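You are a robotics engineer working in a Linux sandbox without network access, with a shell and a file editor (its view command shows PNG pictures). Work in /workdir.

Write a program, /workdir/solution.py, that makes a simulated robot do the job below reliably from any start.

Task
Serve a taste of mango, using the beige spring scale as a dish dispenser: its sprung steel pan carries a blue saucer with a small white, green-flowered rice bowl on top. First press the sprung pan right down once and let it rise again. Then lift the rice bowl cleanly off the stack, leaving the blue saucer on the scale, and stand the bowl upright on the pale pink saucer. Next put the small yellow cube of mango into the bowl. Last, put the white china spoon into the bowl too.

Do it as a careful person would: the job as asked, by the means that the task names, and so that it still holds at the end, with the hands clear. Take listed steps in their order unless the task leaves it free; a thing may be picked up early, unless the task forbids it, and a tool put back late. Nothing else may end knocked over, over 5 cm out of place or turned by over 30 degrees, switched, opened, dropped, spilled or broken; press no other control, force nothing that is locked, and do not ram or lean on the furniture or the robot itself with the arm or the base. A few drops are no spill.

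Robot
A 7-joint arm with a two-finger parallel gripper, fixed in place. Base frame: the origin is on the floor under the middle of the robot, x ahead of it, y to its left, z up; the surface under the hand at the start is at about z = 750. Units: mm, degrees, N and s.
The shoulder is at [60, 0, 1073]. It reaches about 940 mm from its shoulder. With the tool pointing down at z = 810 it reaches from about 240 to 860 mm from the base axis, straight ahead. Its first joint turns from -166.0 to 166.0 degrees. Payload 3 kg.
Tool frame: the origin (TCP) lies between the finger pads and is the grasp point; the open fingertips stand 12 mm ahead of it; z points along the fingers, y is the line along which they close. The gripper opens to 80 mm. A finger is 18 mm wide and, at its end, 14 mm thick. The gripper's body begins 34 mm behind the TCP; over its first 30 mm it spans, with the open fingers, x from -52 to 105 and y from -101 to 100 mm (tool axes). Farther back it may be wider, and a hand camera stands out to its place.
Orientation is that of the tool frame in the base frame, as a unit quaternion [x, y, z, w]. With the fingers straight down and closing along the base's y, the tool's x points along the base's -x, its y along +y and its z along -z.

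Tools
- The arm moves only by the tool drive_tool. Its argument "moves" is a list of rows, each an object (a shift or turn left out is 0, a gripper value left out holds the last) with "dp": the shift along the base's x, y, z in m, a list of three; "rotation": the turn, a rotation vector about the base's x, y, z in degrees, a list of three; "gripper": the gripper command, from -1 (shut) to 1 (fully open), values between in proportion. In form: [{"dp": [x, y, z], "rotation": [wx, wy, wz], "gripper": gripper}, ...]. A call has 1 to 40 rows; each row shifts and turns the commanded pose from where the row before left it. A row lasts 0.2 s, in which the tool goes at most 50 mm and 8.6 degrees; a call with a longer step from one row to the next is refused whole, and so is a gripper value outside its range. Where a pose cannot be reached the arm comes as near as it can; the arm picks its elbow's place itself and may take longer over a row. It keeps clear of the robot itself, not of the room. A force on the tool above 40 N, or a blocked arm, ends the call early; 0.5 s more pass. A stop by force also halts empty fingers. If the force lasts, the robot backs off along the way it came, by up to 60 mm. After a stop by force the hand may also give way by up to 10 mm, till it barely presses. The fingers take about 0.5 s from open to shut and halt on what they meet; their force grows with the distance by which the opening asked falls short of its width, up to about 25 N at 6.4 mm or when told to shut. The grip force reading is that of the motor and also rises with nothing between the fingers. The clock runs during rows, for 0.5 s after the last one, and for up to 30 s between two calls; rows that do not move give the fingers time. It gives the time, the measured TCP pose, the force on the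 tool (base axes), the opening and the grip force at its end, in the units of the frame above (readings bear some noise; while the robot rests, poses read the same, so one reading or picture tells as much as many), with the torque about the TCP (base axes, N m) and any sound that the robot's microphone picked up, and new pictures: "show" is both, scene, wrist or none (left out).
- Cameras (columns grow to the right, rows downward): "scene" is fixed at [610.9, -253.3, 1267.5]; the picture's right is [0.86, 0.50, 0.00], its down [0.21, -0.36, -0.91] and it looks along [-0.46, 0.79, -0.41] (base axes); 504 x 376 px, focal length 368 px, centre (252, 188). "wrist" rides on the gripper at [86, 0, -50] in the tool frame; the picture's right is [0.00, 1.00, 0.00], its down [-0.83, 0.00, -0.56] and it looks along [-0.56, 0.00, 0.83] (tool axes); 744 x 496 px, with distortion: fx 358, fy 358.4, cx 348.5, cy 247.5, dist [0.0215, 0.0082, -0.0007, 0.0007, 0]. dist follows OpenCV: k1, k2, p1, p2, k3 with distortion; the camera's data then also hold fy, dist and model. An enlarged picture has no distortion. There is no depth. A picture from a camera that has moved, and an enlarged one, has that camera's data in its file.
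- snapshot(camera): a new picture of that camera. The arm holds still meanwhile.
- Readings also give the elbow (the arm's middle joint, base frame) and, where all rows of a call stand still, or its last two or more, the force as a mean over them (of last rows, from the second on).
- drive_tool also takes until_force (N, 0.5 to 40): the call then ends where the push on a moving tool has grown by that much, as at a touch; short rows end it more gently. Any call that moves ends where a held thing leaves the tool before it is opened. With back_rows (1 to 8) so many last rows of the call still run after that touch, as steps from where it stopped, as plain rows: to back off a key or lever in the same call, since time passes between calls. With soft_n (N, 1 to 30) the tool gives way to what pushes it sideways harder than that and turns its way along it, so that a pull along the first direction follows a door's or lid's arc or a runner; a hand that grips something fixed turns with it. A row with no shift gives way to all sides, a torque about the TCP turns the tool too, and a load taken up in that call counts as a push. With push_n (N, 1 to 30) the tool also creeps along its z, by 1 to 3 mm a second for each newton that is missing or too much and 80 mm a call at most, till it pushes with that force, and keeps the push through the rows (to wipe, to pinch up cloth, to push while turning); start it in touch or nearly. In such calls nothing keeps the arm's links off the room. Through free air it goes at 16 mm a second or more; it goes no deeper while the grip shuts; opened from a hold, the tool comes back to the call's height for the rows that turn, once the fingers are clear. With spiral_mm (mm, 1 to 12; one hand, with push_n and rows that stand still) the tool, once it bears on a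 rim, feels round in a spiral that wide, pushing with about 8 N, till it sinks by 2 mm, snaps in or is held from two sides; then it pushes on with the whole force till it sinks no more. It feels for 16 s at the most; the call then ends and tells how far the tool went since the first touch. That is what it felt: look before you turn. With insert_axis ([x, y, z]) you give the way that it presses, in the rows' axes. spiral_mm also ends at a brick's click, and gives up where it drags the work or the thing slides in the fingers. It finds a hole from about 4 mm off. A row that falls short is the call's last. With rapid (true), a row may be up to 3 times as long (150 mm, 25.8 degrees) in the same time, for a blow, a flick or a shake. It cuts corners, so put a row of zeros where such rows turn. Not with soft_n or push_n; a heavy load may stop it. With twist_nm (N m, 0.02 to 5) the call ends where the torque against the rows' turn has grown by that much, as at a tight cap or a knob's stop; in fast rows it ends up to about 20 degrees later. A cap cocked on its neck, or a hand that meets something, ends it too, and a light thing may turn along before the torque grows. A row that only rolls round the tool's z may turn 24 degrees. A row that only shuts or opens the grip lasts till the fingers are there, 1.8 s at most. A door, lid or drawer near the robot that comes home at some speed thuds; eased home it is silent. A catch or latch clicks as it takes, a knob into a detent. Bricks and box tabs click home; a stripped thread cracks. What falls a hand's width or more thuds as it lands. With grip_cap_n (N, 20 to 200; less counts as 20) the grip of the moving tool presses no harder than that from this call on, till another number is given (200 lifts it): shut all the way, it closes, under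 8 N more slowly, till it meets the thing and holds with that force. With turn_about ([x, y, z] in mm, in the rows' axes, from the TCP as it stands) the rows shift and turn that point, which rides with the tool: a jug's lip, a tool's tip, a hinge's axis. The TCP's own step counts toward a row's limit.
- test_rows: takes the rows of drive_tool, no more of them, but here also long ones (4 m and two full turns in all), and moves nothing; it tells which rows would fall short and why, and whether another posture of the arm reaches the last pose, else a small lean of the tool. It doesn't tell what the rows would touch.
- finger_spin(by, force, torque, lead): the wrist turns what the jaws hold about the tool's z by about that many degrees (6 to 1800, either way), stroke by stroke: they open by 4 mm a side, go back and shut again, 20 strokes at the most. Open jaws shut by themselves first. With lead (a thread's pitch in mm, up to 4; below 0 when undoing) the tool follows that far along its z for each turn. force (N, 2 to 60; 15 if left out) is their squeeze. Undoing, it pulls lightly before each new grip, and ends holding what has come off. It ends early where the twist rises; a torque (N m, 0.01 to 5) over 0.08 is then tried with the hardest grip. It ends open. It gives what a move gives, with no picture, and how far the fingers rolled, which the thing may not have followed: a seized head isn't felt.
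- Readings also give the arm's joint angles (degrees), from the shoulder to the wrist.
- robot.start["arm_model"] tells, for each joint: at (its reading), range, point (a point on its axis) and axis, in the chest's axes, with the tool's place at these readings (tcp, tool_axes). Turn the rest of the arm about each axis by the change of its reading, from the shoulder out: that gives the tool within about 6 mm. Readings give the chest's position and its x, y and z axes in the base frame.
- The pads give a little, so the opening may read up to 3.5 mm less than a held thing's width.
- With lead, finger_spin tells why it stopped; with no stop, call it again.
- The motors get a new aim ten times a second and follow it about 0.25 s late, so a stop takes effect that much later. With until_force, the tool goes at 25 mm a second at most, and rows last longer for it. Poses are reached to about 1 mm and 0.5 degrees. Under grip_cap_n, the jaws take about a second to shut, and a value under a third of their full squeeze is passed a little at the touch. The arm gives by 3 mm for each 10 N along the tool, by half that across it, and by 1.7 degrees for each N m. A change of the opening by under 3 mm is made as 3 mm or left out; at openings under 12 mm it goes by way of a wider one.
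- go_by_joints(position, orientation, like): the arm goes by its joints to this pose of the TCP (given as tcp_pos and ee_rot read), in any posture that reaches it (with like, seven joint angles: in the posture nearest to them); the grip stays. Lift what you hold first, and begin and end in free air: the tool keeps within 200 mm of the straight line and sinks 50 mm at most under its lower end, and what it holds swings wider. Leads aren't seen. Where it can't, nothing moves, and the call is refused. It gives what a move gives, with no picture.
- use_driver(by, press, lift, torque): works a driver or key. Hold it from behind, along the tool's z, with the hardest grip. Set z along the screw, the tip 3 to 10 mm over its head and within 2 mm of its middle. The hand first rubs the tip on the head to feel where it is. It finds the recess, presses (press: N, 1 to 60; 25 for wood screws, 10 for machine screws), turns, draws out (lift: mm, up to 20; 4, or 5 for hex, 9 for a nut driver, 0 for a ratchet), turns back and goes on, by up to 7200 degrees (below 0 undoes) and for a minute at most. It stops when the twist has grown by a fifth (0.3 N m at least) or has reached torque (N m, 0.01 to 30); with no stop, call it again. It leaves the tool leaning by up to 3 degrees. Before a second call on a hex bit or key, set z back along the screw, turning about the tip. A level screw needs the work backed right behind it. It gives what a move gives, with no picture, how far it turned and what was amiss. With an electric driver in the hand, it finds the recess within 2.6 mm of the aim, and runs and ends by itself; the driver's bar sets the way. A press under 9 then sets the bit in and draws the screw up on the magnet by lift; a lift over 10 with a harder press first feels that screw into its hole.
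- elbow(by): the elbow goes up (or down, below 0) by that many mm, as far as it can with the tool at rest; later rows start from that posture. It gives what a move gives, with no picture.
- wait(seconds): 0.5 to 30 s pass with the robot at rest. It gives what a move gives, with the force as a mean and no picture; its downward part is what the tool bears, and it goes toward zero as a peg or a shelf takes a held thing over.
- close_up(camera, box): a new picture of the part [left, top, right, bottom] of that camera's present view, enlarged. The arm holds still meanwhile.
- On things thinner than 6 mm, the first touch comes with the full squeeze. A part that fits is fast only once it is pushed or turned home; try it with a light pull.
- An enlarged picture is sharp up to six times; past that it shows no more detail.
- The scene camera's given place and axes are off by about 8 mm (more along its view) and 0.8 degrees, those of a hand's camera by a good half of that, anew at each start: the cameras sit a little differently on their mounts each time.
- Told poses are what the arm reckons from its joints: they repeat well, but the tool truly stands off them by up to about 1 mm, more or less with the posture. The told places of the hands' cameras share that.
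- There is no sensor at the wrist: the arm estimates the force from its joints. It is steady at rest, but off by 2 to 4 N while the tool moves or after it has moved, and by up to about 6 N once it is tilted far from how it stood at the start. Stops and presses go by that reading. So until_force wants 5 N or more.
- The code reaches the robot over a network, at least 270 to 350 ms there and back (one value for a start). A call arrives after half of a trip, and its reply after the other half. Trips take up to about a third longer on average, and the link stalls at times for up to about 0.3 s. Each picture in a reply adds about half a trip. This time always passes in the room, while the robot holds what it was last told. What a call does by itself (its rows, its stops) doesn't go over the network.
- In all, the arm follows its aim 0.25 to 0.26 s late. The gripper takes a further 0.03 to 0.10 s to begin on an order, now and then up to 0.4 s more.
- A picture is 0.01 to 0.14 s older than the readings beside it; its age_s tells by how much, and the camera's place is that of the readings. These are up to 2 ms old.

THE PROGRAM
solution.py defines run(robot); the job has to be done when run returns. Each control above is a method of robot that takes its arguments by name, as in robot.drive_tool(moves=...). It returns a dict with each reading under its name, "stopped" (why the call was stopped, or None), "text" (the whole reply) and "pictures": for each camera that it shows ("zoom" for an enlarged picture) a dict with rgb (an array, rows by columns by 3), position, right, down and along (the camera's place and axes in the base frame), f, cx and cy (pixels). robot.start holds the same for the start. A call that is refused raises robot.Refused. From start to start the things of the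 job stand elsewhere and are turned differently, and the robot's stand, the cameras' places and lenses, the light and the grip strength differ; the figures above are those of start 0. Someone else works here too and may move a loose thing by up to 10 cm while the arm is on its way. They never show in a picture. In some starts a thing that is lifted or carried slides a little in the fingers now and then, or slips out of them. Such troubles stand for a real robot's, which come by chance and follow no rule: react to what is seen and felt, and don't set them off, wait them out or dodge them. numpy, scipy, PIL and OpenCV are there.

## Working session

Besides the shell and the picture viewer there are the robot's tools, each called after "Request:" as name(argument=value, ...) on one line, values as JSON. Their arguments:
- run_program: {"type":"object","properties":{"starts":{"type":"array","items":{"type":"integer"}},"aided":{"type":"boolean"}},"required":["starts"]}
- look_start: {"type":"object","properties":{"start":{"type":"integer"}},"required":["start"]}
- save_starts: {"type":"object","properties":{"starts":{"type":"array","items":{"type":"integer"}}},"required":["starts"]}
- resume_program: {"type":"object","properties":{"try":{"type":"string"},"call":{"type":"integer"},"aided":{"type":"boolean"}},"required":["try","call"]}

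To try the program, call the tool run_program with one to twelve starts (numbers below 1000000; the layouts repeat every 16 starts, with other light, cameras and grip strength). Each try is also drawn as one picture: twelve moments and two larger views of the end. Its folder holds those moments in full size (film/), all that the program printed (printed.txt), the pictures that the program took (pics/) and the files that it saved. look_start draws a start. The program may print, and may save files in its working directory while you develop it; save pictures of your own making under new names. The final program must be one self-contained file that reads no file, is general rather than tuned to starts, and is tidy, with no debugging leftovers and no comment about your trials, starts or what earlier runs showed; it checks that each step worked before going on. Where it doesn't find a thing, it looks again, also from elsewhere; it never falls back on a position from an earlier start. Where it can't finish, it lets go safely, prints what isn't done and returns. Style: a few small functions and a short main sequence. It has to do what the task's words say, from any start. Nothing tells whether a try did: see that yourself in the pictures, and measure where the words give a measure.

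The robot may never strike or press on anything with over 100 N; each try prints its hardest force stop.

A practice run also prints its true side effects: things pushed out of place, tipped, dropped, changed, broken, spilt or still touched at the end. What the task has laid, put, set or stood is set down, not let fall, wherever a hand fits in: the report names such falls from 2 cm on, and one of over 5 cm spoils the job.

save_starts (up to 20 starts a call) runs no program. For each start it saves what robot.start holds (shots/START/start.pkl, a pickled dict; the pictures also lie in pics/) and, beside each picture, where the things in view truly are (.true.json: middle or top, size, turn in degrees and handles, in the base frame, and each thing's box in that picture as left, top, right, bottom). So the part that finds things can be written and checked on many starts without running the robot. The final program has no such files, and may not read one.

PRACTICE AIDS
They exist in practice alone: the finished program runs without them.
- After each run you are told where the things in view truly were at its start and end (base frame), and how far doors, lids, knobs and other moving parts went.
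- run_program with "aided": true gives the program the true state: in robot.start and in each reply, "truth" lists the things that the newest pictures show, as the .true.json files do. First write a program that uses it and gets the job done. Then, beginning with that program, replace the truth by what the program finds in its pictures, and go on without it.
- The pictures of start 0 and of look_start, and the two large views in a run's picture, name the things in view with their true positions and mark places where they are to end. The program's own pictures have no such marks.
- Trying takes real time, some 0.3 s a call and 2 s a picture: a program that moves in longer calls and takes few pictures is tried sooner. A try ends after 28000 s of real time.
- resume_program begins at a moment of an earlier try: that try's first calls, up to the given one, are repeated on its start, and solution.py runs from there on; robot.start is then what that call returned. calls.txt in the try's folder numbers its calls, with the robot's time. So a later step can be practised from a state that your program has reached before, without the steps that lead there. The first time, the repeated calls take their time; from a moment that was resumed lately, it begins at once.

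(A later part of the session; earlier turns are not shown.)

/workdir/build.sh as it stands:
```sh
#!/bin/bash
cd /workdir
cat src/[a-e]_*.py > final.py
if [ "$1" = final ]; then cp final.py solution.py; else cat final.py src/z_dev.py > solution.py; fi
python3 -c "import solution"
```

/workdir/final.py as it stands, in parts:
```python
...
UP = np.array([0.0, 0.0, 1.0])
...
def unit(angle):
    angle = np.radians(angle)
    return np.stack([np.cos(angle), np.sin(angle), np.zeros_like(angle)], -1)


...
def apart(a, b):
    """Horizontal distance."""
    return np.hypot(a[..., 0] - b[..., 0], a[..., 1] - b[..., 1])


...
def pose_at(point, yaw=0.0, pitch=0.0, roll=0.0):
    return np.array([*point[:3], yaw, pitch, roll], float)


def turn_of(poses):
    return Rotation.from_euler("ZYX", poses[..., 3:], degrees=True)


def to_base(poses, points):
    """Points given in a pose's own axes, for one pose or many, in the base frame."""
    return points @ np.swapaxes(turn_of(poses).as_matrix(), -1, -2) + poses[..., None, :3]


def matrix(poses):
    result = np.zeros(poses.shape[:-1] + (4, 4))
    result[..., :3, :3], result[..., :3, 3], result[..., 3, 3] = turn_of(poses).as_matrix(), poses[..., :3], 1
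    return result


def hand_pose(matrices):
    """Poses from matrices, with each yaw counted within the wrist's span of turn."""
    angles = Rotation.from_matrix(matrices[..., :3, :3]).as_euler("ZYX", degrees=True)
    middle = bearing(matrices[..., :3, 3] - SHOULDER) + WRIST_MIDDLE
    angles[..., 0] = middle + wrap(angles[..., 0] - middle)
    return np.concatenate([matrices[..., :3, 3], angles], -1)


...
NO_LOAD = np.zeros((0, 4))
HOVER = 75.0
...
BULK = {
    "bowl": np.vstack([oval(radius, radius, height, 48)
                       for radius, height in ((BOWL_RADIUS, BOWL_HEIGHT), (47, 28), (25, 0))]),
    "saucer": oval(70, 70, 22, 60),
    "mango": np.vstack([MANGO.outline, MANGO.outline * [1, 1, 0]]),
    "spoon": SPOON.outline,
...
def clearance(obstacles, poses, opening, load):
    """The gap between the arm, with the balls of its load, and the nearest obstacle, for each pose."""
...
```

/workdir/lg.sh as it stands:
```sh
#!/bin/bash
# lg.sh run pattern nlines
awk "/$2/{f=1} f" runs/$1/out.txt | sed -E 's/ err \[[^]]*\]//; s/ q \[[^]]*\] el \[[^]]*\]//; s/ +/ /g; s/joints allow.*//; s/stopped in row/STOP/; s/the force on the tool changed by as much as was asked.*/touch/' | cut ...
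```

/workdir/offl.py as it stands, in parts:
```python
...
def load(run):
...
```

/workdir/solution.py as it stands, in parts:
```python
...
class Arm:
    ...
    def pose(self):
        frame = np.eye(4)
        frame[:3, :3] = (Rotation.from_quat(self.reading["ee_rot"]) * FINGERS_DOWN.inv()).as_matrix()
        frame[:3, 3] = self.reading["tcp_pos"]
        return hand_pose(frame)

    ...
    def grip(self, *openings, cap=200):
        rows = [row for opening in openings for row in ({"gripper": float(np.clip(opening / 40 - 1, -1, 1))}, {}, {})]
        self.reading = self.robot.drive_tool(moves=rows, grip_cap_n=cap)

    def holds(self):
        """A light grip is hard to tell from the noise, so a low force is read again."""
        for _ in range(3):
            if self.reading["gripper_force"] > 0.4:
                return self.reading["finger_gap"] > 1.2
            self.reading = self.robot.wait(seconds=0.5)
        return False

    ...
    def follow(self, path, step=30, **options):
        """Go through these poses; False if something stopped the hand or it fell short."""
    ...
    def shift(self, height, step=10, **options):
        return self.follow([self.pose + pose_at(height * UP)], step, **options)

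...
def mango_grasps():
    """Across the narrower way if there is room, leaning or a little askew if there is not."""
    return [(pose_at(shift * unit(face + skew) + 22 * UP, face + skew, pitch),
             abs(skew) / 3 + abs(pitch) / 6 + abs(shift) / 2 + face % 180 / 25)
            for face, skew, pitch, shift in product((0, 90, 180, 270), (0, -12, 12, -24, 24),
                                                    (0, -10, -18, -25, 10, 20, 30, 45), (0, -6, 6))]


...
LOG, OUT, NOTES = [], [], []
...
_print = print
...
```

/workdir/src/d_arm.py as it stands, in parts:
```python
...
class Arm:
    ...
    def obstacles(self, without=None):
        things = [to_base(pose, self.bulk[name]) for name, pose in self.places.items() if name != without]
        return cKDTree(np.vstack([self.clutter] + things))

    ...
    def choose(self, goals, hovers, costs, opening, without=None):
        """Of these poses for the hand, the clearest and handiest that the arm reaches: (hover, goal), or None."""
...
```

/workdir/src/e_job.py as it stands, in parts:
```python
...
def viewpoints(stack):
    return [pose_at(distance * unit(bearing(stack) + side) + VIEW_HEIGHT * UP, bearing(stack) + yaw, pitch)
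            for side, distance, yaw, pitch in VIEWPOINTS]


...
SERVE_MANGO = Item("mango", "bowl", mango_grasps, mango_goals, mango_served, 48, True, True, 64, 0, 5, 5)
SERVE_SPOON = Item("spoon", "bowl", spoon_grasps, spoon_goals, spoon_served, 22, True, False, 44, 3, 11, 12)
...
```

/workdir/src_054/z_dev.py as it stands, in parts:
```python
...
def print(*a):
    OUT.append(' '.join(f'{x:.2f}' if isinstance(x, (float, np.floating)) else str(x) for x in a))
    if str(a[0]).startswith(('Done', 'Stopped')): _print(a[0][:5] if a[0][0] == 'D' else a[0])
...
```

```bash
cd /workdir && for s in 9 13 15 0; do echo "# $s"; ./lg.sh 059_start$s "== is_served mango" 60 150 | grep -v "search\|look"; done
```

```text
# 9
== is_served mango: True
grip 22.0: 21.8 0.1
choose [237.4 718.6 770.8 120.4 -10. -20. ] gap [27.3]
t248.7 go(8) [221.5 695.1 840.2 120.4 -10. -20. ] F [-1.3, -0.6, -1.0] gap 21.8 0.0 
choose [237.4 718.9 770.8 120.2 -10. -20. ] gap [27.3]
t251.6 go(1) [221.4 695.4 840.2 120.2 -10. -20. ] F [-0.9, -1.2, -1.4] gap 21.8 0.0 
t256.0 go(1) [237.4 718.9 770.8 120.2 -10. -20. ] F [-2.0, -0.9, -0.1] gap 21.8 0.0 STOP 16: touch
grip 0.0: 7.3 22.8
t260.5 go(1) [221.4 695.4 840.2 120.2 -10. -20. ] F [0.4, -0.6, -1.6] gap 7.0 23.7 
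== pick spoon: True
choose [468.1 217.3 820.3 119.7 10.1 -20.2] gap [23.8]
t269.6 go(8) [468.1 217.3 864.3 119.7 10.1 -20.2] F [-0.2, -0.7, 0.0] gap 7.0 23.1 
choose [468. 215.9 820.3 119.7 10.1 -20.2] gap [23.8]
t272.1 go(1) [468. 215.9 864.3 119.7 10.1 -20.2] F [-0.6, -1.0, -0.6] gap 7.0 23.0 
t274.3 go(1) [468. 215.9 834.3 119.7 10.1 -20.2] F [0.4, -0.3, -0.5] gap 7.0 23.4 
t277.1 go(1) [468. 215.9 817.3 119.7 10.1 -20.2] F [-2.4, -0.1, 0.6] gap 7.0 22.3 STOP 9: touch
grip 19.0: 19.0 0.1
t281.2 go(1) [467.8 216.4 895.1 119.5 10.2 -20.2] F [-1.2, -1.0, -0.8] gap 19.0 0.0 
== put spoon: True
choose [447.9 254.4 900. 120. 5. 0. ] gap [85.2]
t283.5 go(1) [447.9 254.4 900. 120. 5. 0. ] F [-1.1, -1.1, -1.4] gap 19.0 0.1 
== is_served spoon: True
Done: the bowl stands on the pink saucer with the mango and the spoon in it.
t288.7 go(1) [ 293.3 380. 1190. 26.3 10. 0. ] F [0.3, 0.3, -1.6] gap 19.0 0.1 
# 13
== is_served mango: True
grip 22.0: 22.3 0.1
choose [132.8 695.7 770.8 141.8 -10. -20. ] gap [27.3]
t252.4 go(8) [126.5 668. 840.2 141.8 -10. -20. ] F [-1.0, 0.5, -0.9] gap 22.3 0.1 
choose [131.7 696.9 770.8 141.7 -10. -20. ] gap [27.3]
t255.6 go(1) [125.4 669.2 840.2 141.7 -10. -20. ] F [0.1, -0.1, -0.2] gap 22.3 0.1 
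t259.7 go(1) [131.7 696.9 770.8 141.7 -10. -20. ] F [-0.5, -0.1, 0.3] gap 22.3 0.1 
grip 0.0: 6.9 41.2
t264.2 go(1) [125.4 669.2 840.2 141.7 -10. -20. ] F [-0.1, -0.9, -1.8] gap 6.9 40.6 
== pick spoon: True
choose [508.2 185.3 820.2 143.9 10.1 -20.2] gap [23.]
t273.4 go(8) [508.2 185.3 864.2 143.9 10.1 -20.2] F [-0.3, -1.3, -1.0] gap 6.9 40.7 
choose [508. 185.4 820.2 143.9 10.1 -20.2] gap [23.]
t276.2 go(1) [508. 185.4 864.2 143.9 10.1 -20.2] F [-0.4, -1.3, -0.8] gap 6.9 41.5 
t278.4 go(1) [508. 185.4 834.2 143.9 10.1 -20.2] F [-0.7, -0.5, -0.4] gap 6.9 40.8 
t281.2 go(1) [508. 185.4 817.2 143.9 10.1 -20.2] F [-0.3, -0.8, 1.1] gap 6.9 41.1 STOP 9: touch
grip 18.9: 18.9 0.1
t285.3 go(1) [507.7 185.5 895.8 144. 10.1 -20.3] F [0.0, -0.6, -0.8] gap 18.9 0.0 
== put spoon: True
choose [472.7 210.4 900. 144. 5. 0. ] gap [85.2]
t287.9 go(1) [472.7 210.4 900. 144. 5. 0. ] F [0.7, -1.0, -0.3] gap 18.9 0.1 
== is_served spoon: True
Done: the bowl stands on the pink saucer with the mango and the spoon in it.
t293.9 go(1) [ 289. 383.3 1190. 27. 10. 0. ] F [0.1, -0.8, -1.6] gap 18.9 0.0 
# 15
== is_served mango: True
grip 22.0: 22.1 0.1
choose [179. 616.8 770.8 62.6 -10. -20. ] gap [27.3]
t188.6 go(8) [150.6 617.8 840.2 62.6 -10. -20. ] F [-1.8, 0.8, 1.9] gap 22.1 0.1 
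choose [180.5 616.3 770.8 62.4 -10. -20. ] gap [27.3]
t191.8 go(1) [152.1 617.4 840.2 62.4 -10. -20. ] F [-1.3, 2.5, 1.4] gap 22.1 0.0 
t196.1 go(1) [180.5 616.3 770.8 62.4 -10. -20. ] F [-0.9, 0.0, 1.4] gap 21.9 0.1 STOP 15: touch
grip 0.0: 7.4 23.4
t200.6 go(1) [152.1 617.4 840.2 62.4 -10. -20. ] F [-0.6, 2.1, 1.1] gap 6.9 23.4 
== pick spoon: True
choose [597.1 119.2 820.7 59.9 10. -19.8] gap [24.3]
t209.3 go(5) [597.1 119.2 864.7 59.9 10. -19.8] F [-1.6, 1.6, 0.7] gap 6.9 22.4 
choose [597.3 118.9 820.7 59.9 10. -19.8] gap [24.3]
t212.2 go(1) [597.3 118.9 864.7 59.9 10. -19.8] F [-2.2, 1.5, 2.0] gap 6.9 22.7 
t214.5 go(1) [597.3 118.9 834.7 59.9 10. -19.8] F [-2.6, 0.9, 0.9] gap 6.9 22.7 
t217.2 go(1) [597.3 118.9 817.7 59.9 10. -19.8] F [-0.4, 2.6, 0.2] gap 6.9 22.8 STOP 9: touch
grip 18.9: 19.1 0.0
t221.2 go(1) [597.1 118.2 898.2 60. 9.9 -19.5] F [-0.3, 1.4, 0.2] gap 19.1 0.2 
== put spoon: True
choose [619.7 156. 900. 60. 5. 0. ] gap [85.1]
t223.8 go(1) [619.7 156. 900. 60. 5. 0. ] F [-0.4, 0.4, 0.0] gap 19.1 0.0 
== is_served spoon: True
Done: the bowl stands on the pink saucer with the mango and the spoon in it.
t228.6 go(1) [ 314.2 362.8 1190. 23.1 10. 0. ] F [0.1, 2.2, -1.6] gap 19.1 0.1 
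# 0
== is_served mango: True
grip 22.0: 21.7 0.1
choose [ 15.3 739.4 770.8 42.1 10. 20. ] gap [27.3]
t250.3 go(8) [ 41.6 728.6 840.2 42.1 10. 20. ] F [-1.3, -0.5, 1.7] gap 21.7 0.0 
choose [ 14.9 739.7 770.8 42. 10. 20. ] gap [27.3]
t253.2 go(1) [ 41.1 728.8 840.2 42. 10. 20. ] F [-1.0, -0.7, 1.9] gap 21.7 0.1 
t257.0 go(1) [ 14.9 739.7 770.8 42. 10. 20. ] F [-0.9, -0.6, 3.1] gap 21.7 0.1 
grip 0.0: 7.3 24.7
t261.5 go(1) [ 41.1 728.8 840.2 42. 10. 20. ] F [0.1, -0.7, 0.7] gap 7.0 25.4 
== pick spoon: True
choose [391.7 300.8 820.4 47.9 -9.9 20.4] gap [23.3]
t270.0 go(8) [391.7 300.8 864.4 47.9 -9.9 20.4] F [-1.9, 0.1, 0.7] gap 7.0 25.0 
choose [391.7 301.1 820.4 47.9 -9.9 20.4] gap [23.3]
t272.9 go(1) [391.7 301.1 864.4 47.9 -9.9 20.4] F [-1.9, -0.4, 0.0] gap 7.0 24.6 
t274.9 go(1) [391.7 301.1 834.4 47.9 -9.9 20.4] F [-1.2, 0.0, 0.0] gap 7.0 24.8 
t277.7 go(1) [391.7 301.1 817.4 47.9 -9.9 20.4] F [-0.9, -0.1, 2.4] gap 7.0 25.4 STOP 9: touch
grip 19.0: 18.9 0.0
t281.8 go(1) [391.3 301. 895.6 47.8 -9.7 20.4] F [0.5, -1.0, 0.1] gap 18.9 0.1 
== put spoon: True
choose [391.8 300.5 900. 48. 5. 0. ] gap [85.2]
t284.5 go(1) [391.8 300.5 900. 48. 5. 0. ] F [1.1, -0.7, -0.6] gap 18.9 0.1 
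== is_served spoon: True
Done: the bowl stands on the pink saucer with the mango and the spoon in it.
t288.5 go(1) [ 261. 402.8 1190. 31.1 10. 0. ] F [0.6, 0.4, -1.1] gap 18.9 0.1 
```

```bash
cd /workdir && ./build.sh && cat > t3.py <<'EOF'
from offl import *
import glob,re,sys
from multiprocessing import Pool
runs={}
for d in sorted(glob.glob('runs/*/log.pkl')):
    r=d.split('/')[1]; n=int(r.split('start')[1])
    if os.path.getsize(d)>1.5e6 and r[:3] not in ('040','041','042','043','048','049'): runs[n%16]=r
def job(lay):
    arm=load(runs[lay]); home=dict(arm.places); rnd=np.random.default_rng(lay); out=[]; n=0
    for item in (SERVE_MANGO,SERVE_SPOON):
        grasps,costs=map(np.array,zip(*item.grasps()))
        for k in range(40):
            arm.places=dict(home); arm.load=NO_LOAD; arm.reading={'finger_gap':item.opening}
            if item is SERVE_SPOON: del arm.places['mango']
            arm.pose=pose_at([*home['saucer'][:2],900],60,5) if item is SERVE_SPOON else viewpoints(home['stack'])[1]
            place=home[item.name]+pose_at(rnd.uniform(40,100)*unit(rnd.uniform(0,360)),rnd.uniform(-20,20))
            if arm.obstacles(item.name).query(to_base(place,BULK[item.name]))[0].min()<15: continue
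            n+=1; arm.places[item.name]=place
            goals=hand_pose(matrix(place)@matrix(grasps)); back=turn_of(goals).apply(UP)
            way=arm.choose(goals,goals+np.pad(HOVER*back,((0,0),(0,3))),costs,item.opening,item.name)
            tag=f"{item.name[0]}({place[0]:.0f},{place[1]:.0f},{place[3]:.0f} d{apart(place,home['stack']):.0f})"
            if way is None: out.append(tag+'NO'); continue
            hover,goal=way; g=min(clearance(arm.obstacles(item.name),np.linspace(goal,hover,3),item.opening,NO_LOAD))
            if g<4: out.append(tag+f'g{g:.0f}')
            hold=np.linalg.inv(matrix(place))@matrix(goal); arm.pose=hover; arm.reading={'finger_gap':28 if item.soft else 7}
            arm.load=np.pad(to_base(hand_pose(np.linalg.inv(hold)),BULK[item.name][::5]),((0,0),(0,1))); del arm.places[item.name]
            goals,c=item.goals(home['bowl'],hold,arm.reading['finger_gap'])
            if arm.choose(goals,goals+pose_at(item.rise*UP),c,arm.reading['finger_gap'],'bowl' if item.soft else None) is None: out.append(tag+'NOPUT')
    return lay,n,out
if __name__=='__main__':
    print(sorted(runs))
    with Pool(2) as p:
        for lay,n,out in p.imap(job,sorted(runs)): print(lay,n,' '.join(out),flush=True)
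EOF
OMP_NUM_THREADS=1 timeout 560 python3 t3.py
```

```text
[0, 1, 2, 3, 4, 5, 6, 7, 8, 9, 10, 11, 12, 13, 14, 15]
0 78 
1 79 
2 69 m(236,703,36 d130)g0 m(242,710,34 d132)g1 m(264,688,40 d101)NO m(215,646,56 d112)g-1
3 77 
4 73 s(223,695,198 d185)g1
5 64 m(380,704,36 d130)g-1
6 64 
7 73 
8 78 
9 72 
10 80 
11 76 
12 49 m(336,696,156 d108)g1 m(321,705,128 d125)NO
13 80 
14 74 m(545,509,25 d175)g3
15 76 
```

```bash
cd /workdir && cat > exp_ab.py <<'EOF'

class _End(Exception): pass
_sq = squeeze_lightly
def squeeze_lightly(arm):
    robot = arm.robot; rnd = np.random.default_rng(int(arm.pose[0] * 10)); home = arm.pose.copy()
    stats = {20: [0, 0, 0, []], 200: [0, 0, 0, []]}; lines = []; top = 31.4; last = None
    for k in range(TRIALS):
        cap = (200, 20)[k // 5 % 2]
        arm.grip(*rnd.uniform(36, 48, 1 + k % 2), rnd.uniform(34, 36), cap=20); arm.grip(44, cap=cap); log = []
        for opening in np.arange(top + 1.5 + rnd.uniform(0, .15), 14, -0.15):
            arm.grip(opening + 5, opening, cap=cap); r = arm.reading
            log.append(f"{opening:.2f}:{r['finger_gap']}/{r['gripper_force']}")
            if r['gripper_force'] > (0.9 if r['finger_gap'] > opening + 0.1 else 1.4): break
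        width = r['finger_gap'] + min(r['gripper_force'], 4) / 7
        dent = k > 0 and (width < top - 1.0 or r['gripper_force'] > 7)
        arm.follow([home + pose_at(16 * UP)], 8); held = arm.holds(); after = f"{arm.reading['finger_gap']}/{arm.reading['gripper_force']}"
        if not held: arm.grip(48, cap=cap)
        arm.follow([home], 8)
        lines.append(f"{k} cap{cap} " + ' '.join(log) + ' -> ' + after + (' DENT' if dent else '') + ('' if held else ' LOST'))
        s = stats[cap]; s[0] += 1; s[1] += bool(dent); s[2] += not held; s[3].append(r['gripper_force'])
        top = width if dent or k == 0 else top
        if top < 17: break
    open('steps.txt', 'w').write('\n'.join(lines) + '\n')
    _print({c: (*s[:3], np.percentile(s[3], [0, 50, 100]).tolist()) for c, s in stats.items() if s[0]}, round(top, 1))
    arm.grip(48); arm.shift(60); raise _End
_r2 = run
def run(robot):
    try: _r2(robot)
    except _End: pass
press_pan = serve_bowl = lambda arm: None
EOF
./build.sh && (cat solution.py; echo "TRIALS=100"; cat exp_ab.py) > s.tmp && mv s.tmp solution.py && python3 -c "import solution"
```

```text
(no output)
```

Request:
run_program(starts=[1,13,15,11], aided=true)

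```text
start 1: the program ran to its end; ended at 3365 s after 1489 calls; force stops 0; side effects: none; picture: runs/060_start1/film.png
truly, at the start (base frame, mm): spring scale pan middle [424.0, 636.0, 951.0], slid to 2.2 (shut 0.0, open 22.0); green-flowered rice bowl middle [424.0, 636.0, 979.0], turned -135.0 degrees; melamine saucer middle [505.0, 317.0, 761.0], turned 32.0 degrees; mango piece middle [308.0, 485.0, 762.0], turned 139.0 degrees; china spoon middle [189.0, 739.0, 757.0], turned -28.0 degrees; melamine saucer middle [424.0, 636.0, 958.0], turned -135.0 degrees
truly, at the end (base frame, mm): spring scale pan middle [424.0, 636.0, 951.0], slid to 2.2 (shut 0.0, open 22.0); green-flowered rice bowl middle [424.0, 636.0, 979.0], turned -135.0 degrees; melamine saucer middle [505.0, 317.0, 761.0], turned 32.0 degrees; mango piece middle [303.0, 483.0, 762.0], turned 139.0 degrees; china spoon middle [189.0, 739.0, 757.0], turned -28.0 degrees; melamine saucer middle [424.0, 636.0, 958.0], turned -135.0 degrees; spring scale middle [424.0, 636.0, 833.0], turned -135.0 degrees; stone mortar middle [636.0, 523.0, 798.0], turned -135.0 degrees; stone pestle middle [705.0, 434.0, 770.0], turned -31.0 degrees; orange half middle [288.0, 899.0, 771.0], turned -135.0 degrees; small steel tray middle [261.0, 926.0, 757.0], turned -135.0 degrees
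truly, parts that move: spring scale pan slides from 0 (shut) to 22 (open) mm: 2.2 at the start, 2.2 to 2.2 on the way, 2.2 at the end; spring scale needle turns from 0 (shut) to 360 (open) degrees: 35.2 at the start, 35.2 to 35.2 on the way, 35.2 at the end
{20: (50, 1, 0, [1.3, 2.2, 5.3]), 200: (50, 0, 0, [1.3, 2.3499999999999996, 4.5])} 30.6

start 13: the program ran to its end; ended at 4709 s after 2040 calls; force stops 0; side effects: mango piece1 broken; picture: runs/060_start13/film.png
truly, at the start (base frame, mm): spring scale pan middle [389.0, 601.0, 951.0], slid to 2.2 (shut 0.0, open 22.0); green-flowered rice bowl middle [389.0, 601.0, 979.0], turned -135.0 degrees; melamine saucer middle [488.0, 202.0, 761.0], turned 156.0 degrees; mango piece middle [290.0, 337.0, 762.0], turned -138.0 degrees; china spoon middle [126.0, 701.0, 757.0], turned 141.0 degrees; melamine saucer middle [389.0, 601.0, 958.0], turned -135.0 degrees
truly, at the end (base frame, mm): spring scale pan middle [389.0, 601.0, 951.0], slid to 2.2 (shut 0.0, open 22.0); green-flowered rice bowl middle [389.0, 601.0, 979.0], turned -135.0 degrees; melamine saucer middle [488.0, 202.0, 761.0], turned 156.0 degrees; mango piece middle [288.0, 333.0, 762.0], turned -138.0 degrees; melamine saucer middle [389.0, 601.0, 958.0], turned -135.0 degrees; spring scale middle [389.0, 601.0, 833.0], turned -135.0 degrees; stone mortar middle [601.0, 488.0, 798.0], turned -135.0 degrees; stone pestle middle [669.0, 398.0, 770.0], turned -32.0 degrees
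truly, parts that move: spring scale pan slides from 0 (shut) to 22 (open) mm: 2.2 at the start, 2.2 to 2.2 on the way, 2.2 at the end; spring scale needle turns from 0 (shut) to 360 (open) degrees: 35.2 at the start, 35.2 to 35.2 on the way, 35.2 at the end
{20: (50, 1, 0, [1.1, 2.75, 4.2]), 200: (50, 0, 0, [1.4, 2.8, 3.6])} 24.5
SLIP z789, SLIP z787, SLIP z786, SLIP z784, SLIP z783, SLIP z784, SLIP z788, SLIP z779, SLIP z778, SLIP z779, SLIP z781, SLIP z782

start 15: the program ran to its end; ended at 3305 s after 1457 calls; force stops 0; side effects: none; picture: runs/060_start15/film.png
truly, at the start (base frame, mm): spring scale pan middle [424.0, 566.0, 951.0], slid to 2.2 (shut 0.0, open 22.0); green-flowered rice bowl middle [424.0, 566.0, 979.0], turned -135.0 degrees; melamine saucer middle [607.0, 135.0, 761.0], turned 40.0 degrees; mango piece middle [348.0, 429.0, 762.0], turned -23.0 degrees; china spoon middle [182.0, 622.0, 757.0], turned 63.0 degrees; melamine saucer middle [424.0, 566.0, 958.0], turned -135.0 degrees
truly, at the end (base frame, mm): spring scale pan middle [424.0, 566.0, 951.0], slid to 2.2 (shut 0.0, open 22.0); green-flowered rice bowl middle [424.0, 566.0, 979.0], turned -135.0 degrees; melamine saucer middle [607.0, 135.0, 761.0], turned 40.0 degrees; mango piece middle [346.0, 423.0, 762.0], turned -23.0 degrees; china spoon middle [182.0, 622.0, 757.0], turned 63.0 degrees; melamine saucer middle [424.0, 566.0, 958.0], turned -135.0 degrees; spring scale middle [424.0, 566.0, 833.0], turned -135.0 degrees; stone mortar middle [636.0, 453.0, 798.0], turned -135.0 degrees; stone pestle middle [705.0, 363.0, 770.0], turned -31.0 degrees; orange half middle [288.0, 829.0, 771.0], turned -135.0 degrees; dipping dish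 middle [771.0, 516.0, 759.0], turned -135.0 degrees; salad spinner crank middle [753.0, 598.0, 789.0], turned to 0.0 degrees (shut 0.0, open 360.0); small steel tray middle [261.0, 856.0, 757.0], turned -135.0 degrees
truly, parts that move: spring scale pan slides from 0 (shut) to 22 (open) mm: 2.2 at the start, 2.2 to 2.2 on the way, 2.2 at the end; spring scale needle turns from 0 (shut) to 360 (open) degrees: 35.2 at the start, 35.2 to 35.2 on the way, 35.2 at the end; salad spinner crank turns from 0 (shut) to 360 (open) degrees: 0 at the start, 0 to 0 on the way, 0 at the end
{20: (50, 0, 0, [1.0, 1.9, 3.8]), 200: (50, 1, 0, [1.0, 2.0, 3.3])} 31.1

start 11: the program ran to its end; ended at 4350 s after 1948 calls; force stops 0; side effects: mango piece1 broken; picture: runs/060_start11/film.png
truly, at the start (base frame, mm): spring scale pan middle [424.0, 566.0, 951.0], slid to 2.2 (shut 0.0, open 22.0); green-flowered rice bowl middle [424.0, 566.0, 979.0], turned -135.0 degrees; melamine saucer middle [554.0, 238.0, 761.0], turned -44.0 degrees; mango piece middle [121.0, 554.0, 762.0], turned 13.0 degrees; china spoon middle [215.0, 461.0, 757.0], turned 161.0 degrees; melamine saucer middle [424.0, 566.0, 958.0], turned -135.0 degrees
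truly, at the end (base frame, mm): melamine saucer middle [554.0, 238.0, 761.0], turned -44.0 degrees; mango piece middle [117.0, 552.0, 762.0], turned 13.0 degrees; china spoon middle [215.0, 461.0, 757.0], turned 161.0 degrees; spring scale middle [424.0, 566.0, 833.0], turned -135.0 degrees; orange half middle [288.0, 829.0, 771.0], turned -135.0 degrees; small steel tray middle [261.0, 856.0, 757.0], turned -135.0 degrees; orange half middle [235.0, 883.0, 771.0], turned -135.0 degrees
truly, parts that move: spring scale pan slides from 0 (shut) to 22 (open) mm: 2.2 at the start, 2.2 to 2.2 on the way, 2.2 at the end; spring scale needle turns from 0 (shut) to 360 (open) degrees: 35.2 at the start, 35.2 to 35.2 on the way, 35.2 at the end
{20: (50, 0, 0, [1.1, 2.45, 4.9]), 200: (50, 2, 0, [1.3, 2.3, 4.6])} 23.3
```

```bash
cd /workdir; ./build.sh final; for f in runs/060*/steps.txt; do echo "# $f"; grep -B1 "DENT\|LOST" $f | cut -c1-330 | head -14; done
```

```text
# runs/060_start1/steps.txt
56 cap20 33.53:34.1/0.3 33.38:33.1/0.1 33.23:33.1/0.1 33.08:33.1/0.0 32.93:33.1/0.0 32.78:33.1/0.1 32.63:33.1/0.0 32.48:31.9/0.0 32.33:32.2/0.1 32.18:32.2/0.0 32.03:32.2/0.0 31.88:32.2/0.0 31.73:32.2/0.0 31.58:32.2/0.0 31.43:31.4/1.3 31.28:30.5/4.1 -> 30.5/4.3
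57 cap20 33.50:33.4/0.0 33.35:33.4/0.1 33.20:33.4/0.2 33.05:33.4/0.0 32.90:32.4/0.1 32.75:32.4/0.1 32.60:32.4/0.1 32.45:32.4/0.0 32.30:32.4/0.1 32.15:32.4/0.1 32.00:32.4/0.1 31.85:31.9/1.0 31.70:31.9/0.4 31.55:30.0/5.3 -> 30.0/5.6 DENT
# runs/060_start11/steps.txt
0 cap200 32.92:33.0/0.0 32.77:33.0/0.0 32.62:33.0/0.0 32.47:31.9/0.1 32.32:31.9/0.0 32.17:31.9/0.1 32.02:31.9/0.1 31.87:31.9/0.1 31.72:31.9/0.1 31.57:31.9/0.1 31.42:31.0/0.1 31.27:31.0/0.0 31.12:31.0/0.1 30.97:31.0/0.1 30.82:31.0/0.1 30.67:31.0/0.0 30.52:31.0/0.0 30.37:29.9/0.0 30.22:29.9/0.1 30.07:29.9/0.1 29.92:29.9/0.0 29.77:
1 cap200 29.36:29.7/0.1 29.21:29.7/0.0 29.06:28.6/0.0 28.91:28.6/0.1 28.76:28.6/0.1 28.61:28.6/0.1 28.46:28.6/0.1 28.31:28.6/0.0 28.16:27.9/0.6 28.01:27.9/0.0 27.86:27.9/0.0 27.71:27.9/0.1 27.56:27.5/1.2 27.41:27.5/0.0 27.26:27.5/0.1 27.11:27.5/0.0 26.96:26.6/0.0 26.81:26.6/0.0 26.66:26.6/0.0 26.51:26.6/0.1 26.36:26.6/0.1 26.21:
--
31 cap200 26.91:26.6/0.2 26.76:26.6/0.1 26.61:26.6/0.0 26.46:26.6/0.0 26.31:26.6/0.1 26.16:25.7/0.0 26.01:25.7/0.1 25.86:25.7/0.1 25.71:25.7/0.1 25.56:25.7/0.0 25.41:25.7/0.1 25.26:25.7/0.0 25.11:25.1/1.0 24.96:25.1/0.0 24.81:25.1/0.1 24.66:25.1/2.6 -> 25.1/2.9
32 cap200 26.87:27.1/0.1 26.72:27.1/0.2 26.57:27.1/0.1 26.42:26.0/0.0 26.27:26.0/0.0 26.12:26.0/0.0 25.97:26.0/0.1 25.82:26.0/0.1 25.67:26.0/0.0 25.52:26.0/0.1 25.37:25.1/0.2 25.22:25.3/0.2 25.07:25.3/0.0 24.92:25.3/0.1 24.77:25.3/0.1 24.62:24.6/1.0 24.47:24.6/0.1 24.32:24.6/0.0 24.17:23.8/0.0 24.02:23.8/0.0 23.87:23.8/0.0 23.72
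# runs/060_start13/steps.txt
14 cap200 29.42:29.7/0.1 29.27:29.7/0.1 29.12:28.8/0.0 28.97:28.8/0.1 28.82:28.8/0.0 28.67:28.8/0.1 28.52:28.8/0.0 28.37:28.8/0.0 28.22:28.8/0.0 28.07:28.1/0.8 27.92:28.1/0.3 27.77:28.1/0.0 27.62:28.1/0.1 27.47:27.8/3.4 -> 27.8/3.0
15 cap20 29.41:29.9/0.0 29.26:28.8/0.0 29.11:28.8/0.1 28.96:28.8/0.1 28.81:28.8/0.0 28.66:28.8/0.2 28.51:28.8/0.0 28.36:28.8/0.1 28.21:28.1/1.3 28.06:28.1/0.2 27.91:28.1/0.4 27.76:28.1/0.0 27.61:28.1/0.0 27.46:27.4/1.2 27.31:27.8/0.2 27.16:26.9/0.2 27.01:26.9/0.1 26.86:26.9/0.1 26.71:26.9/0.1 26.56:26.9/0.0 26.41:26.9/0.1 26.26:
# runs/060_start15/steps.txt
19 cap20 33.88:33.8/0.1 33.73:33.8/0.1 33.58:33.8/0.0 33.43:33.8/0.1 33.28:32.9/0.0 33.13:32.9/0.0 32.98:32.9/0.1 32.83:32.9/0.1 32.68:32.9/0.1 32.53:32.9/0.1 32.38:32.9/0.1 32.23:32.0/0.8 32.08:32.2/0.3 31.93:32.2/0.0 31.78:32.2/0.1 31.63:32.0/1.6 -> 32.0/1.8
20 cap200 33.83:33.8/0.1 33.68:33.8/0.0 33.53:33.8/0.0 33.38:32.9/0.0 33.23:32.9/0.0 33.08:32.9/0.0 32.93:32.9/0.1 32.78:32.9/0.1 32.63:32.9/0.0 32.48:32.9/0.0 32.33:32.2/0.3 32.18:32.2/0.1 32.03:32.2/0.1 31.88:32.2/0.2 31.73:32.2/0.1 31.58:31.5/0.9 31.43:30.6/3.3 -> 30.6/3.6 DENT
```

```bash
cd /workdir && cat > t4.py <<'EOF'
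import glob,re,numpy as np,collections
C=[]
for f in sorted(glob.glob('runs/060*/steps.txt')):
    for l in open(f):
        a,b=l.split(' -> '); k,cap,*st=a.split()
        st=[tuple(map(float,re.split('[:/]',s))) for s in st]; after=tuple(map(float,b.split()[0].split('/')))
        C.append((f[14:16],int(k),cap,st,after,'DENT' in b))
print('free-air force',sorted(collections.Counter(s[2] for c in C for s in c[3][:2]).items()))
for cap in ('cap200','cap20'):
    rows=[]
    for run,k,cp,st,after,dent in C:
        if cp!=cap: continue
        for i in range(1,len(st)):
            o,g,f=st[i]; drop=round(st[i-1][1]-g,1)
            if f>=0.35: rows.append((f,drop,i==len(st)-1,after[1],run,k,dent,any(s[2]>=0.3 for s in st[:i])))
    print(cap)
    for lo,hi in ((0.35,0.55),(0.55,0.75),(0.75,0.95),(0.95,1.15),(1.15,1.45),(1.45,2),(2,9)):
        r=[x for x in rows if lo<=x[0]<hi]
        print(f' f {lo}-{hi}: n={len(r)} drops',sorted(collections.Counter(x[1] for x in r).items()),'accepted',sum(x[2] for x in r),'after',np.percentile([x[3] for x in r if x[2]] or [0],[0,10,50]).round(1))
    print(' free drops',sorted(collections.Counter(round(a[1]-b[1],1) for c in C if c[2]==cap for a,b,n in zip(c[3],c[3][1:],c[3][2:]) if b[2]<0.25).items()))
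EOF
python3 t4.py
```

```text
free-air force [(0.0, 377), (0.1, 340), (0.2, 45), (0.3, 8), (0.4, 4), (0.5, 6), (0.6, 2), (0.7, 4), (0.8, 4), (0.9, 2), (1.0, 3), (1.1, 2), (1.2, 1), (1.3, 2)]
cap200
 f 0.35-0.55: n=66 drops [(-0.2, 3), (0.0, 18), (0.7, 9), (0.9, 28), (1.0, 4), (1.1, 3), (1.2, 1)] accepted 0 after [0. 0. 0.]
 f 0.55-0.75: n=38 drops [(-0.3, 2), (-0.2, 3), (0.0, 10), (0.4, 1), (0.5, 1), (0.6, 1), (0.7, 9), (0.9, 8), (1.0, 2), (1.1, 1)] accepted 0 after [0. 0. 0.]
 f 0.75-0.95: n=21 drops [(-0.2, 2), (0.0, 1), (0.6, 6), (0.7, 6), (0.9, 6)] accepted 0 after [0. 0. 0.]
 f 0.95-1.15: n=21 drops [(0.4, 1), (0.5, 3), (0.6, 2), (0.7, 7), (0.9, 8)] accepted 1 after [1.3 1.3 1.3]
 f 1.15-1.45: n=29 drops [(0.0, 1), (0.2, 3), (0.4, 6), (0.5, 6), (0.6, 2), (0.7, 4), (0.8, 4), (0.9, 3)] accepted 6 after [1.4 1.4 1.8]
 f 1.45-2: n=53 drops [(0.0, 13), (0.2, 13), (0.4, 10), (0.5, 10), (0.6, 3), (0.7, 4)] accepted 53 after [0.6 1.2 2. ]
 f 2-9: n=140 drops [(0.0, 50), (0.2, 43), (0.3, 3), (0.4, 3), (0.5, 24), (0.7, 4), (0.8, 1), (0.9, 8), (1.4, 4)] accepted 140 after [1.1 1.9 2.5]
 free drops [(-0.3, 5), (-0.2, 46), (0.0, 1818), (0.7, 3), (0.8, 7), (0.9, 105), (1.0, 19), (1.1, 29), (1.2, 15)]
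cap20
 f 0.35-0.55: n=44 drops [(-0.3, 4), (-0.2, 5), (0.0, 11), (0.6, 3), (0.7, 6), (0.9, 11), (1.0, 4)] accepted 0 after [0. 0. 0.]
 f 0.55-0.75: n=36 drops [(-0.3, 1), (-0.2, 4), (0.0, 5), (0.5, 1), (0.7, 6), (0.9, 17), (1.0, 2)] accepted 0 after [0. 0. 0.]
 f 0.75-0.95: n=30 drops [(-0.3, 1), (-0.2, 3), (0.0, 2), (0.5, 2), (0.6, 5), (0.7, 9), (0.8, 2), (0.9, 6)] accepted 0 after [0. 0. 0.]
 f 0.95-1.15: n=27 drops [(-0.2, 2), (0.0, 1), (0.4, 2), (0.5, 7), (0.6, 1), (0.7, 7), (0.8, 2), (0.9, 5)] accepted 4 after [0.7 0.8 1. ]
 f 1.15-1.45: n=30 drops [(-0.3, 1), (-0.2, 1), (0.0, 2), (0.2, 3), (0.3, 2), (0.4, 2), (0.5, 4), (0.6, 5), (0.7, 6), (0.8, 1), (0.9, 3)] accepted 9 after [0.6 0.6 1.5]
 f 1.45-2: n=57 drops [(0.0, 14), (0.2, 10), (0.3, 5), (0.4, 5), (0.5, 12), (0.6, 5), (0.7, 5), (0.8, 1)] accepted 57 after [0.8 1.3 1.8]
 f 2-9: n=130 drops [(-0.2, 1), (0.0, 42), (0.2, 55), (0.3, 3), (0.4, 2), (0.5, 16), (0.7, 4), (0.8, 1), (0.9, 5), (1.9, 1)] accepted 130 after [0.8 1.9 2.5]
 free drops [(-0.4, 1), (-0.3, 4), (-0.2, 38), (0.0, 1769), (0.7, 5), (0.8, 4), (0.9, 98), (1.0, 19), (1.1, 35), (1.2, 19)]
```

```bash
cd /workdir && cat > exp_ab2.py <<'EOF'

class _End(Exception): pass
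def squeeze_lightly(arm):
    robot = arm.robot; rnd = np.random.default_rng(int(arm.pose[0] * 10)); home = arm.pose.copy()
    n = dents = lost = 0; faint = []; lines = []; top = 31.4
    for k in range(TRIALS):
        arm.grip(*rnd.uniform(36, 48, k % 2), rnd.uniform(36, 44)); log = []
        for opening in np.arange(top + 1.0 + rnd.uniform(0, .15), 14, -0.15):
            arm.grip(opening + 5, opening); r = arm.reading
            log.append(f"{opening:.2f}:{r['finger_gap']}/{r['gripper_force']}")
            if r['gripper_force'] > 0.85: break
        width = r['finger_gap'] + min(r['gripper_force'], 4) / 7; f = r['gripper_force']
        dent = k > 0 and (width < top - 1.0 or f > 7)
        arm.follow([home + pose_at(10 * UP)], 8); after = [arm.reading['gripper_force']]
        if f < 1.45:
            for p in (home + pose_at(75 * UP), home + pose_at([-30, -100, 90], 25), home + pose_at(40 * UP)):
                for _ in range(4):
                    if arm.follow([p], 25): break
                after.append(arm.reading['gripper_force'])
            after += [robot.wait(seconds=0.5)['gripper_force'] for _ in range(2)]
            faint.append(f'{f}>{np.median(after[1:]):.1f}')
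        held = max(after[-3:]) > 0.25
        if not held: arm.grip(48)
        for _ in range(3):
            if arm.follow([home], 8): break
        lines.append(f"{k} " + ' '.join(log) + f' -> {after}' + (' DENT' if dent else '') + ('' if held else ' LOST'))
        n += 1; dents += bool(dent); lost += not held
        top = width if dent or k == 0 else top
        if top < 17: break
    open('steps.txt', 'w').write('\n'.join(lines) + '\n')
    _print(n, 'dents', dents, 'lost', lost, 'top', round(top, 1), ' '.join(faint)); NOTES.clear()
    arm.grip(48); arm.shift(60); raise _End
_r2 = run
def run(robot):
    try: _r2(robot)
    except _End: pass
press_pan = serve_bowl = lambda arm: None
SERVE_MANGO = SERVE_MANGO._replace(grasps=lambda: [(g, c) for g, c in mango_grasps() if g[3] % 180 == 0])
EOF
./build.sh && (cat solution.py; echo "TRIALS=100"; cat exp_ab2.py) > s.tmp && mv s.tmp solution.py && python3 -c "import solution"
```

```text
(no output)
```

Request:
run_program(starts=[1,13,15,11], aided=true)

```text
start 1: the program ran to its end; ended at 3201 s after 1438 calls; force stops 0; side effects: none; picture: runs/061_start1/film.png
truly, at the start (base frame, mm): spring scale pan middle [424.0, 636.0, 951.0], slid to 2.2 (shut 0.0, open 22.0); green-flowered rice bowl middle [424.0, 636.0, 979.0], turned -135.0 degrees; melamine saucer middle [505.0, 317.0, 761.0], turned 32.0 degrees; mango piece middle [308.0, 485.0, 762.0], turned 139.0 degrees; china spoon middle [189.0, 739.0, 757.0], turned -28.0 degrees; melamine saucer middle [424.0, 636.0, 958.0], turned -135.0 degrees
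truly, at the end (base frame, mm): spring scale pan middle [424.0, 636.0, 951.0], slid to 2.2 (shut 0.0, open 22.0); green-flowered rice bowl middle [424.0, 636.0, 979.0], turned -135.0 degrees; melamine saucer middle [505.0, 317.0, 761.0], turned 32.0 degrees; mango piece middle [318.0, 476.0, 762.0], turned 139.0 degrees; china spoon middle [189.0, 739.0, 757.0], turned -28.0 degrees; melamine saucer middle [424.0, 636.0, 958.0], turned -135.0 degrees; spring scale middle [424.0, 636.0, 833.0], turned -135.0 degrees; stone mortar middle [636.0, 523.0, 798.0], turned -135.0 degrees; stone pestle middle [705.0, 434.0, 770.0], turned -31.0 degrees
truly, parts that move: spring scale pan slides from 0 (shut) to 22 (open) mm: 2.2 at the start, 2.2 to 2.2 on the way, 2.2 at the end; spring scale needle turns from 0 (shut) to 360 (open) degrees: 35.2 at the start, 35.2 to 35.2 on the way, 35.2 at the end
100 dents 0 lost 1 top 27.8 1.3>1.6 1.0>1.3 1.2>1.3 1.3>2.2 1.2>0.9 1.0>2.0 0.9>1.3 1.3>1.4 1.0>2.2 1.4>2.2 1.1>0.7 0.9>0.7 1.3>1.4 0.9>1.2 1.3>1.3 1.0>1.7 1.0>1.7 0.9>0.9 1.4>1.0 1.1>0.9 1.4>1.8 1.1>2.5 1.3>1.5 0.9>0.8 1.3>0.9 1.4>2.2 0.9>0.7 1.0>0.1

start 13: the program ran to its end; ended at 3588 s after 1647 calls; force stops 0; side effects: none; picture: runs/061_start13/film.png
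truly, at the start (base frame, mm): spring scale pan middle [389.0, 601.0, 951.0], slid to 2.2 (shut 0.0, open 22.0); green-flowered rice bowl middle [389.0, 601.0, 979.0], turned -135.0 degrees; melamine saucer middle [488.0, 202.0, 761.0], turned 156.0 degrees; mango piece middle [290.0, 337.0, 762.0], turned -138.0 degrees; china spoon middle [126.0, 701.0, 757.0], turned 141.0 degrees; melamine saucer middle [389.0, 601.0, 958.0], turned -135.0 degrees
truly, at the end (base frame, mm): spring scale pan middle [389.0, 601.0, 951.0], slid to 2.2 (shut 0.0, open 22.0); green-flowered rice bowl middle [389.0, 601.0, 979.0], turned -135.0 degrees; melamine saucer middle [488.0, 202.0, 761.0], turned 156.0 degrees; mango piece middle [287.0, 332.0, 762.0], turned -138.0 degrees; china spoon middle [126.0, 701.0, 757.0], turned 141.0 degrees; melamine saucer middle [389.0, 601.0, 958.0], turned -135.0 degrees; spring scale middle [389.0, 601.0, 833.0], turned -135.0 degrees; stone mortar middle [601.0, 488.0, 798.0], turned -135.0 degrees; stone pestle middle [669.0, 398.0, 770.0], turned -32.0 degrees
truly, parts that move: spring scale pan slides from 0 (shut) to 22 (open) mm: 2.2 at the start, 2.2 to 2.2 on the way, 2.2 at the end; spring scale needle turns from 0 (shut) to 360 (open) degrees: 35.2 at the start, 35.2 to 35.2 on the way, 35.2 at the end
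100 dents 0 lost 1 top 28.1 0.9>0.5 1.4>1.8 1.0>2.2 1.3>1.6 1.4>1.4 0.9>0.7 0.9>0.9 1.1>0.5 1.2>1.7 0.9>0.7 1.3>1.2 1.3>1.4 1.1>0.8 0.9>0.0 1.0>1.6 1.4>0.9 1.0>1.0 1.2>1.8 1.2>1.1 0.9>0.9 1.0>1.1 0.9>0.5 1.3>1.5 1.1>0.4 1.3>1.1 1.3>1.1 1.3>0.8 1.0>1.1 1.4>1.6 1.2>1.9 0.9>0.6 1.1>1.3 1.2>0.4 1.0>1.0 1.3>1.4 1.4>1.7 1.4>1.6

start 15: the program ran to its end; ended at 687 s after 293 calls; force stops 0; side effects: none; picture: runs/061_start15/film.png
truly, at the start (base frame, mm): spring scale pan middle [424.0, 566.0, 951.0], slid to 2.2 (shut 0.0, open 22.0); green-flowered rice bowl middle [424.0, 566.0, 979.0], turned -135.0 degrees; melamine saucer middle [607.0, 135.0, 761.0], turned 40.0 degrees; mango piece middle [348.0, 429.0, 762.0], turned -23.0 degrees; china spoon middle [182.0, 622.0, 757.0], turned 63.0 degrees; melamine saucer middle [424.0, 566.0, 958.0], turned -135.0 degrees
truly, at the end (base frame, mm): spring scale pan middle [431.0, 570.0, 951.0], slid to 2.2 (shut 0.0, open 22.0); green-flowered rice bowl middle [431.0, 569.0, 979.0], turned -136.0 degrees; melamine saucer middle [607.0, 135.0, 761.0], turned 40.0 degrees; melamine saucer middle [431.0, 569.0, 958.0], turned -136.0 degrees; spring scale middle [431.0, 570.0, 833.0], turned -136.0 degrees; stone mortar middle [636.0, 453.0, 798.0], turned -135.0 degrees; stone pestle middle [705.0, 363.0, 770.0], turned -31.0 degrees
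truly, parts that move: spring scale pan slides from 0 (shut) to 22 (open) mm: 2.2 at the start, 2.2 to 2.2 on the way, 2.2 at the end; spring scale needle turns from 0 (shut) to 360 (open) degrees: 35.2 at the start, 35.2 to 35.2 on the way, 35.2 at the end; citrus press ram slides from 0 (shut) to 75 (open) mm: 0 at the start, 0 to 0 on the way, 0 at the end; salad spinner crank turns from 0 (shut) to 360 (open) degrees: 0 at the start, 0 to 0 on the way, 0 at the end
1 dents 0 lost 1 top 14.0 0.1>0.1

start 11: the program ran to its end; ended at 3403 s after 1627 calls; force stops 0; side effects: none; picture: runs/061_start11/film.png
truly, at the start (base frame, mm): spring scale pan middle [424.0, 566.0, 951.0], slid to 2.2 (shut 0.0, open 22.0); green-flowered rice bowl middle [424.0, 566.0, 979.0], turned -135.0 degrees; melamine saucer middle [554.0, 238.0, 761.0], turned -44.0 degrees; mango piece middle [121.0, 554.0, 762.0], turned 13.0 degrees; china spoon middle [215.0, 461.0, 757.0], turned 161.0 degrees; melamine saucer middle [424.0, 566.0, 958.0], turned -135.0 degrees
truly, at the end (base frame, mm): melamine saucer middle [554.0, 238.0, 761.0], turned -44.0 degrees; mango piece middle [112.0, 552.0, 762.0], turned 13.0 degrees; china spoon middle [215.0, 461.0, 757.0], turned 161.0 degrees; spring scale middle [424.0, 566.0, 833.0], turned -135.0 degrees; orange half middle [288.0, 829.0, 771.0], turned -135.0 degrees; small steel tray middle [261.0, 856.0, 757.0], turned -135.0 degrees; orange half middle [235.0, 883.0, 771.0], turned -135.0 degrees
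truly, parts that move: spring scale pan slides from 0 (shut) to 22 (open) mm: 2.2 at the start, 2.2 to 2.2 on the way, 2.2 at the end; spring scale needle turns from 0 (shut) to 360 (open) degrees: 35.2 at the start, 35.2 to 35.2 on the way, 35.2 at the end
100 dents 1 lost 3 top 25.2 0.9>0.6 1.1>2.2 1.3>2.3 1.4>1.2 0.9>0.1 0.9>0.9 1.2>1.3 0.9>0.6 1.1>1.2 1.3>1.3 0.9>1.1 1.0>1.3 1.1>1.0 0.9>1.1 1.2>1.0 1.4>1.4 1.3>1.3 1.1>1.2 0.9>0.0 1.0>1.2 0.9>0.7 1.1>1.0 1.3>2.6 0.9>1.0 0.9>1.1 1.0>1.0 1.1>1.2 0.9>1.2 1.4>1.0 1.3>1.2 1.2>1.2 1.0>1.2 1.2>1.0 1.0>1.3 1.4>1.2 0.9>1.1 1.3>1.2 0.9>0.6 1.3>1.2 1.0>1.1 1.4>1.4 1.1>1.5 1.4>1.3 1.4>2.5 1.2>0.1 1.3>2.4 1.0>1.4 1.0>1.0 1.4>1.1 1.0>2.8 0.9>1.2 0.9>1.0
```

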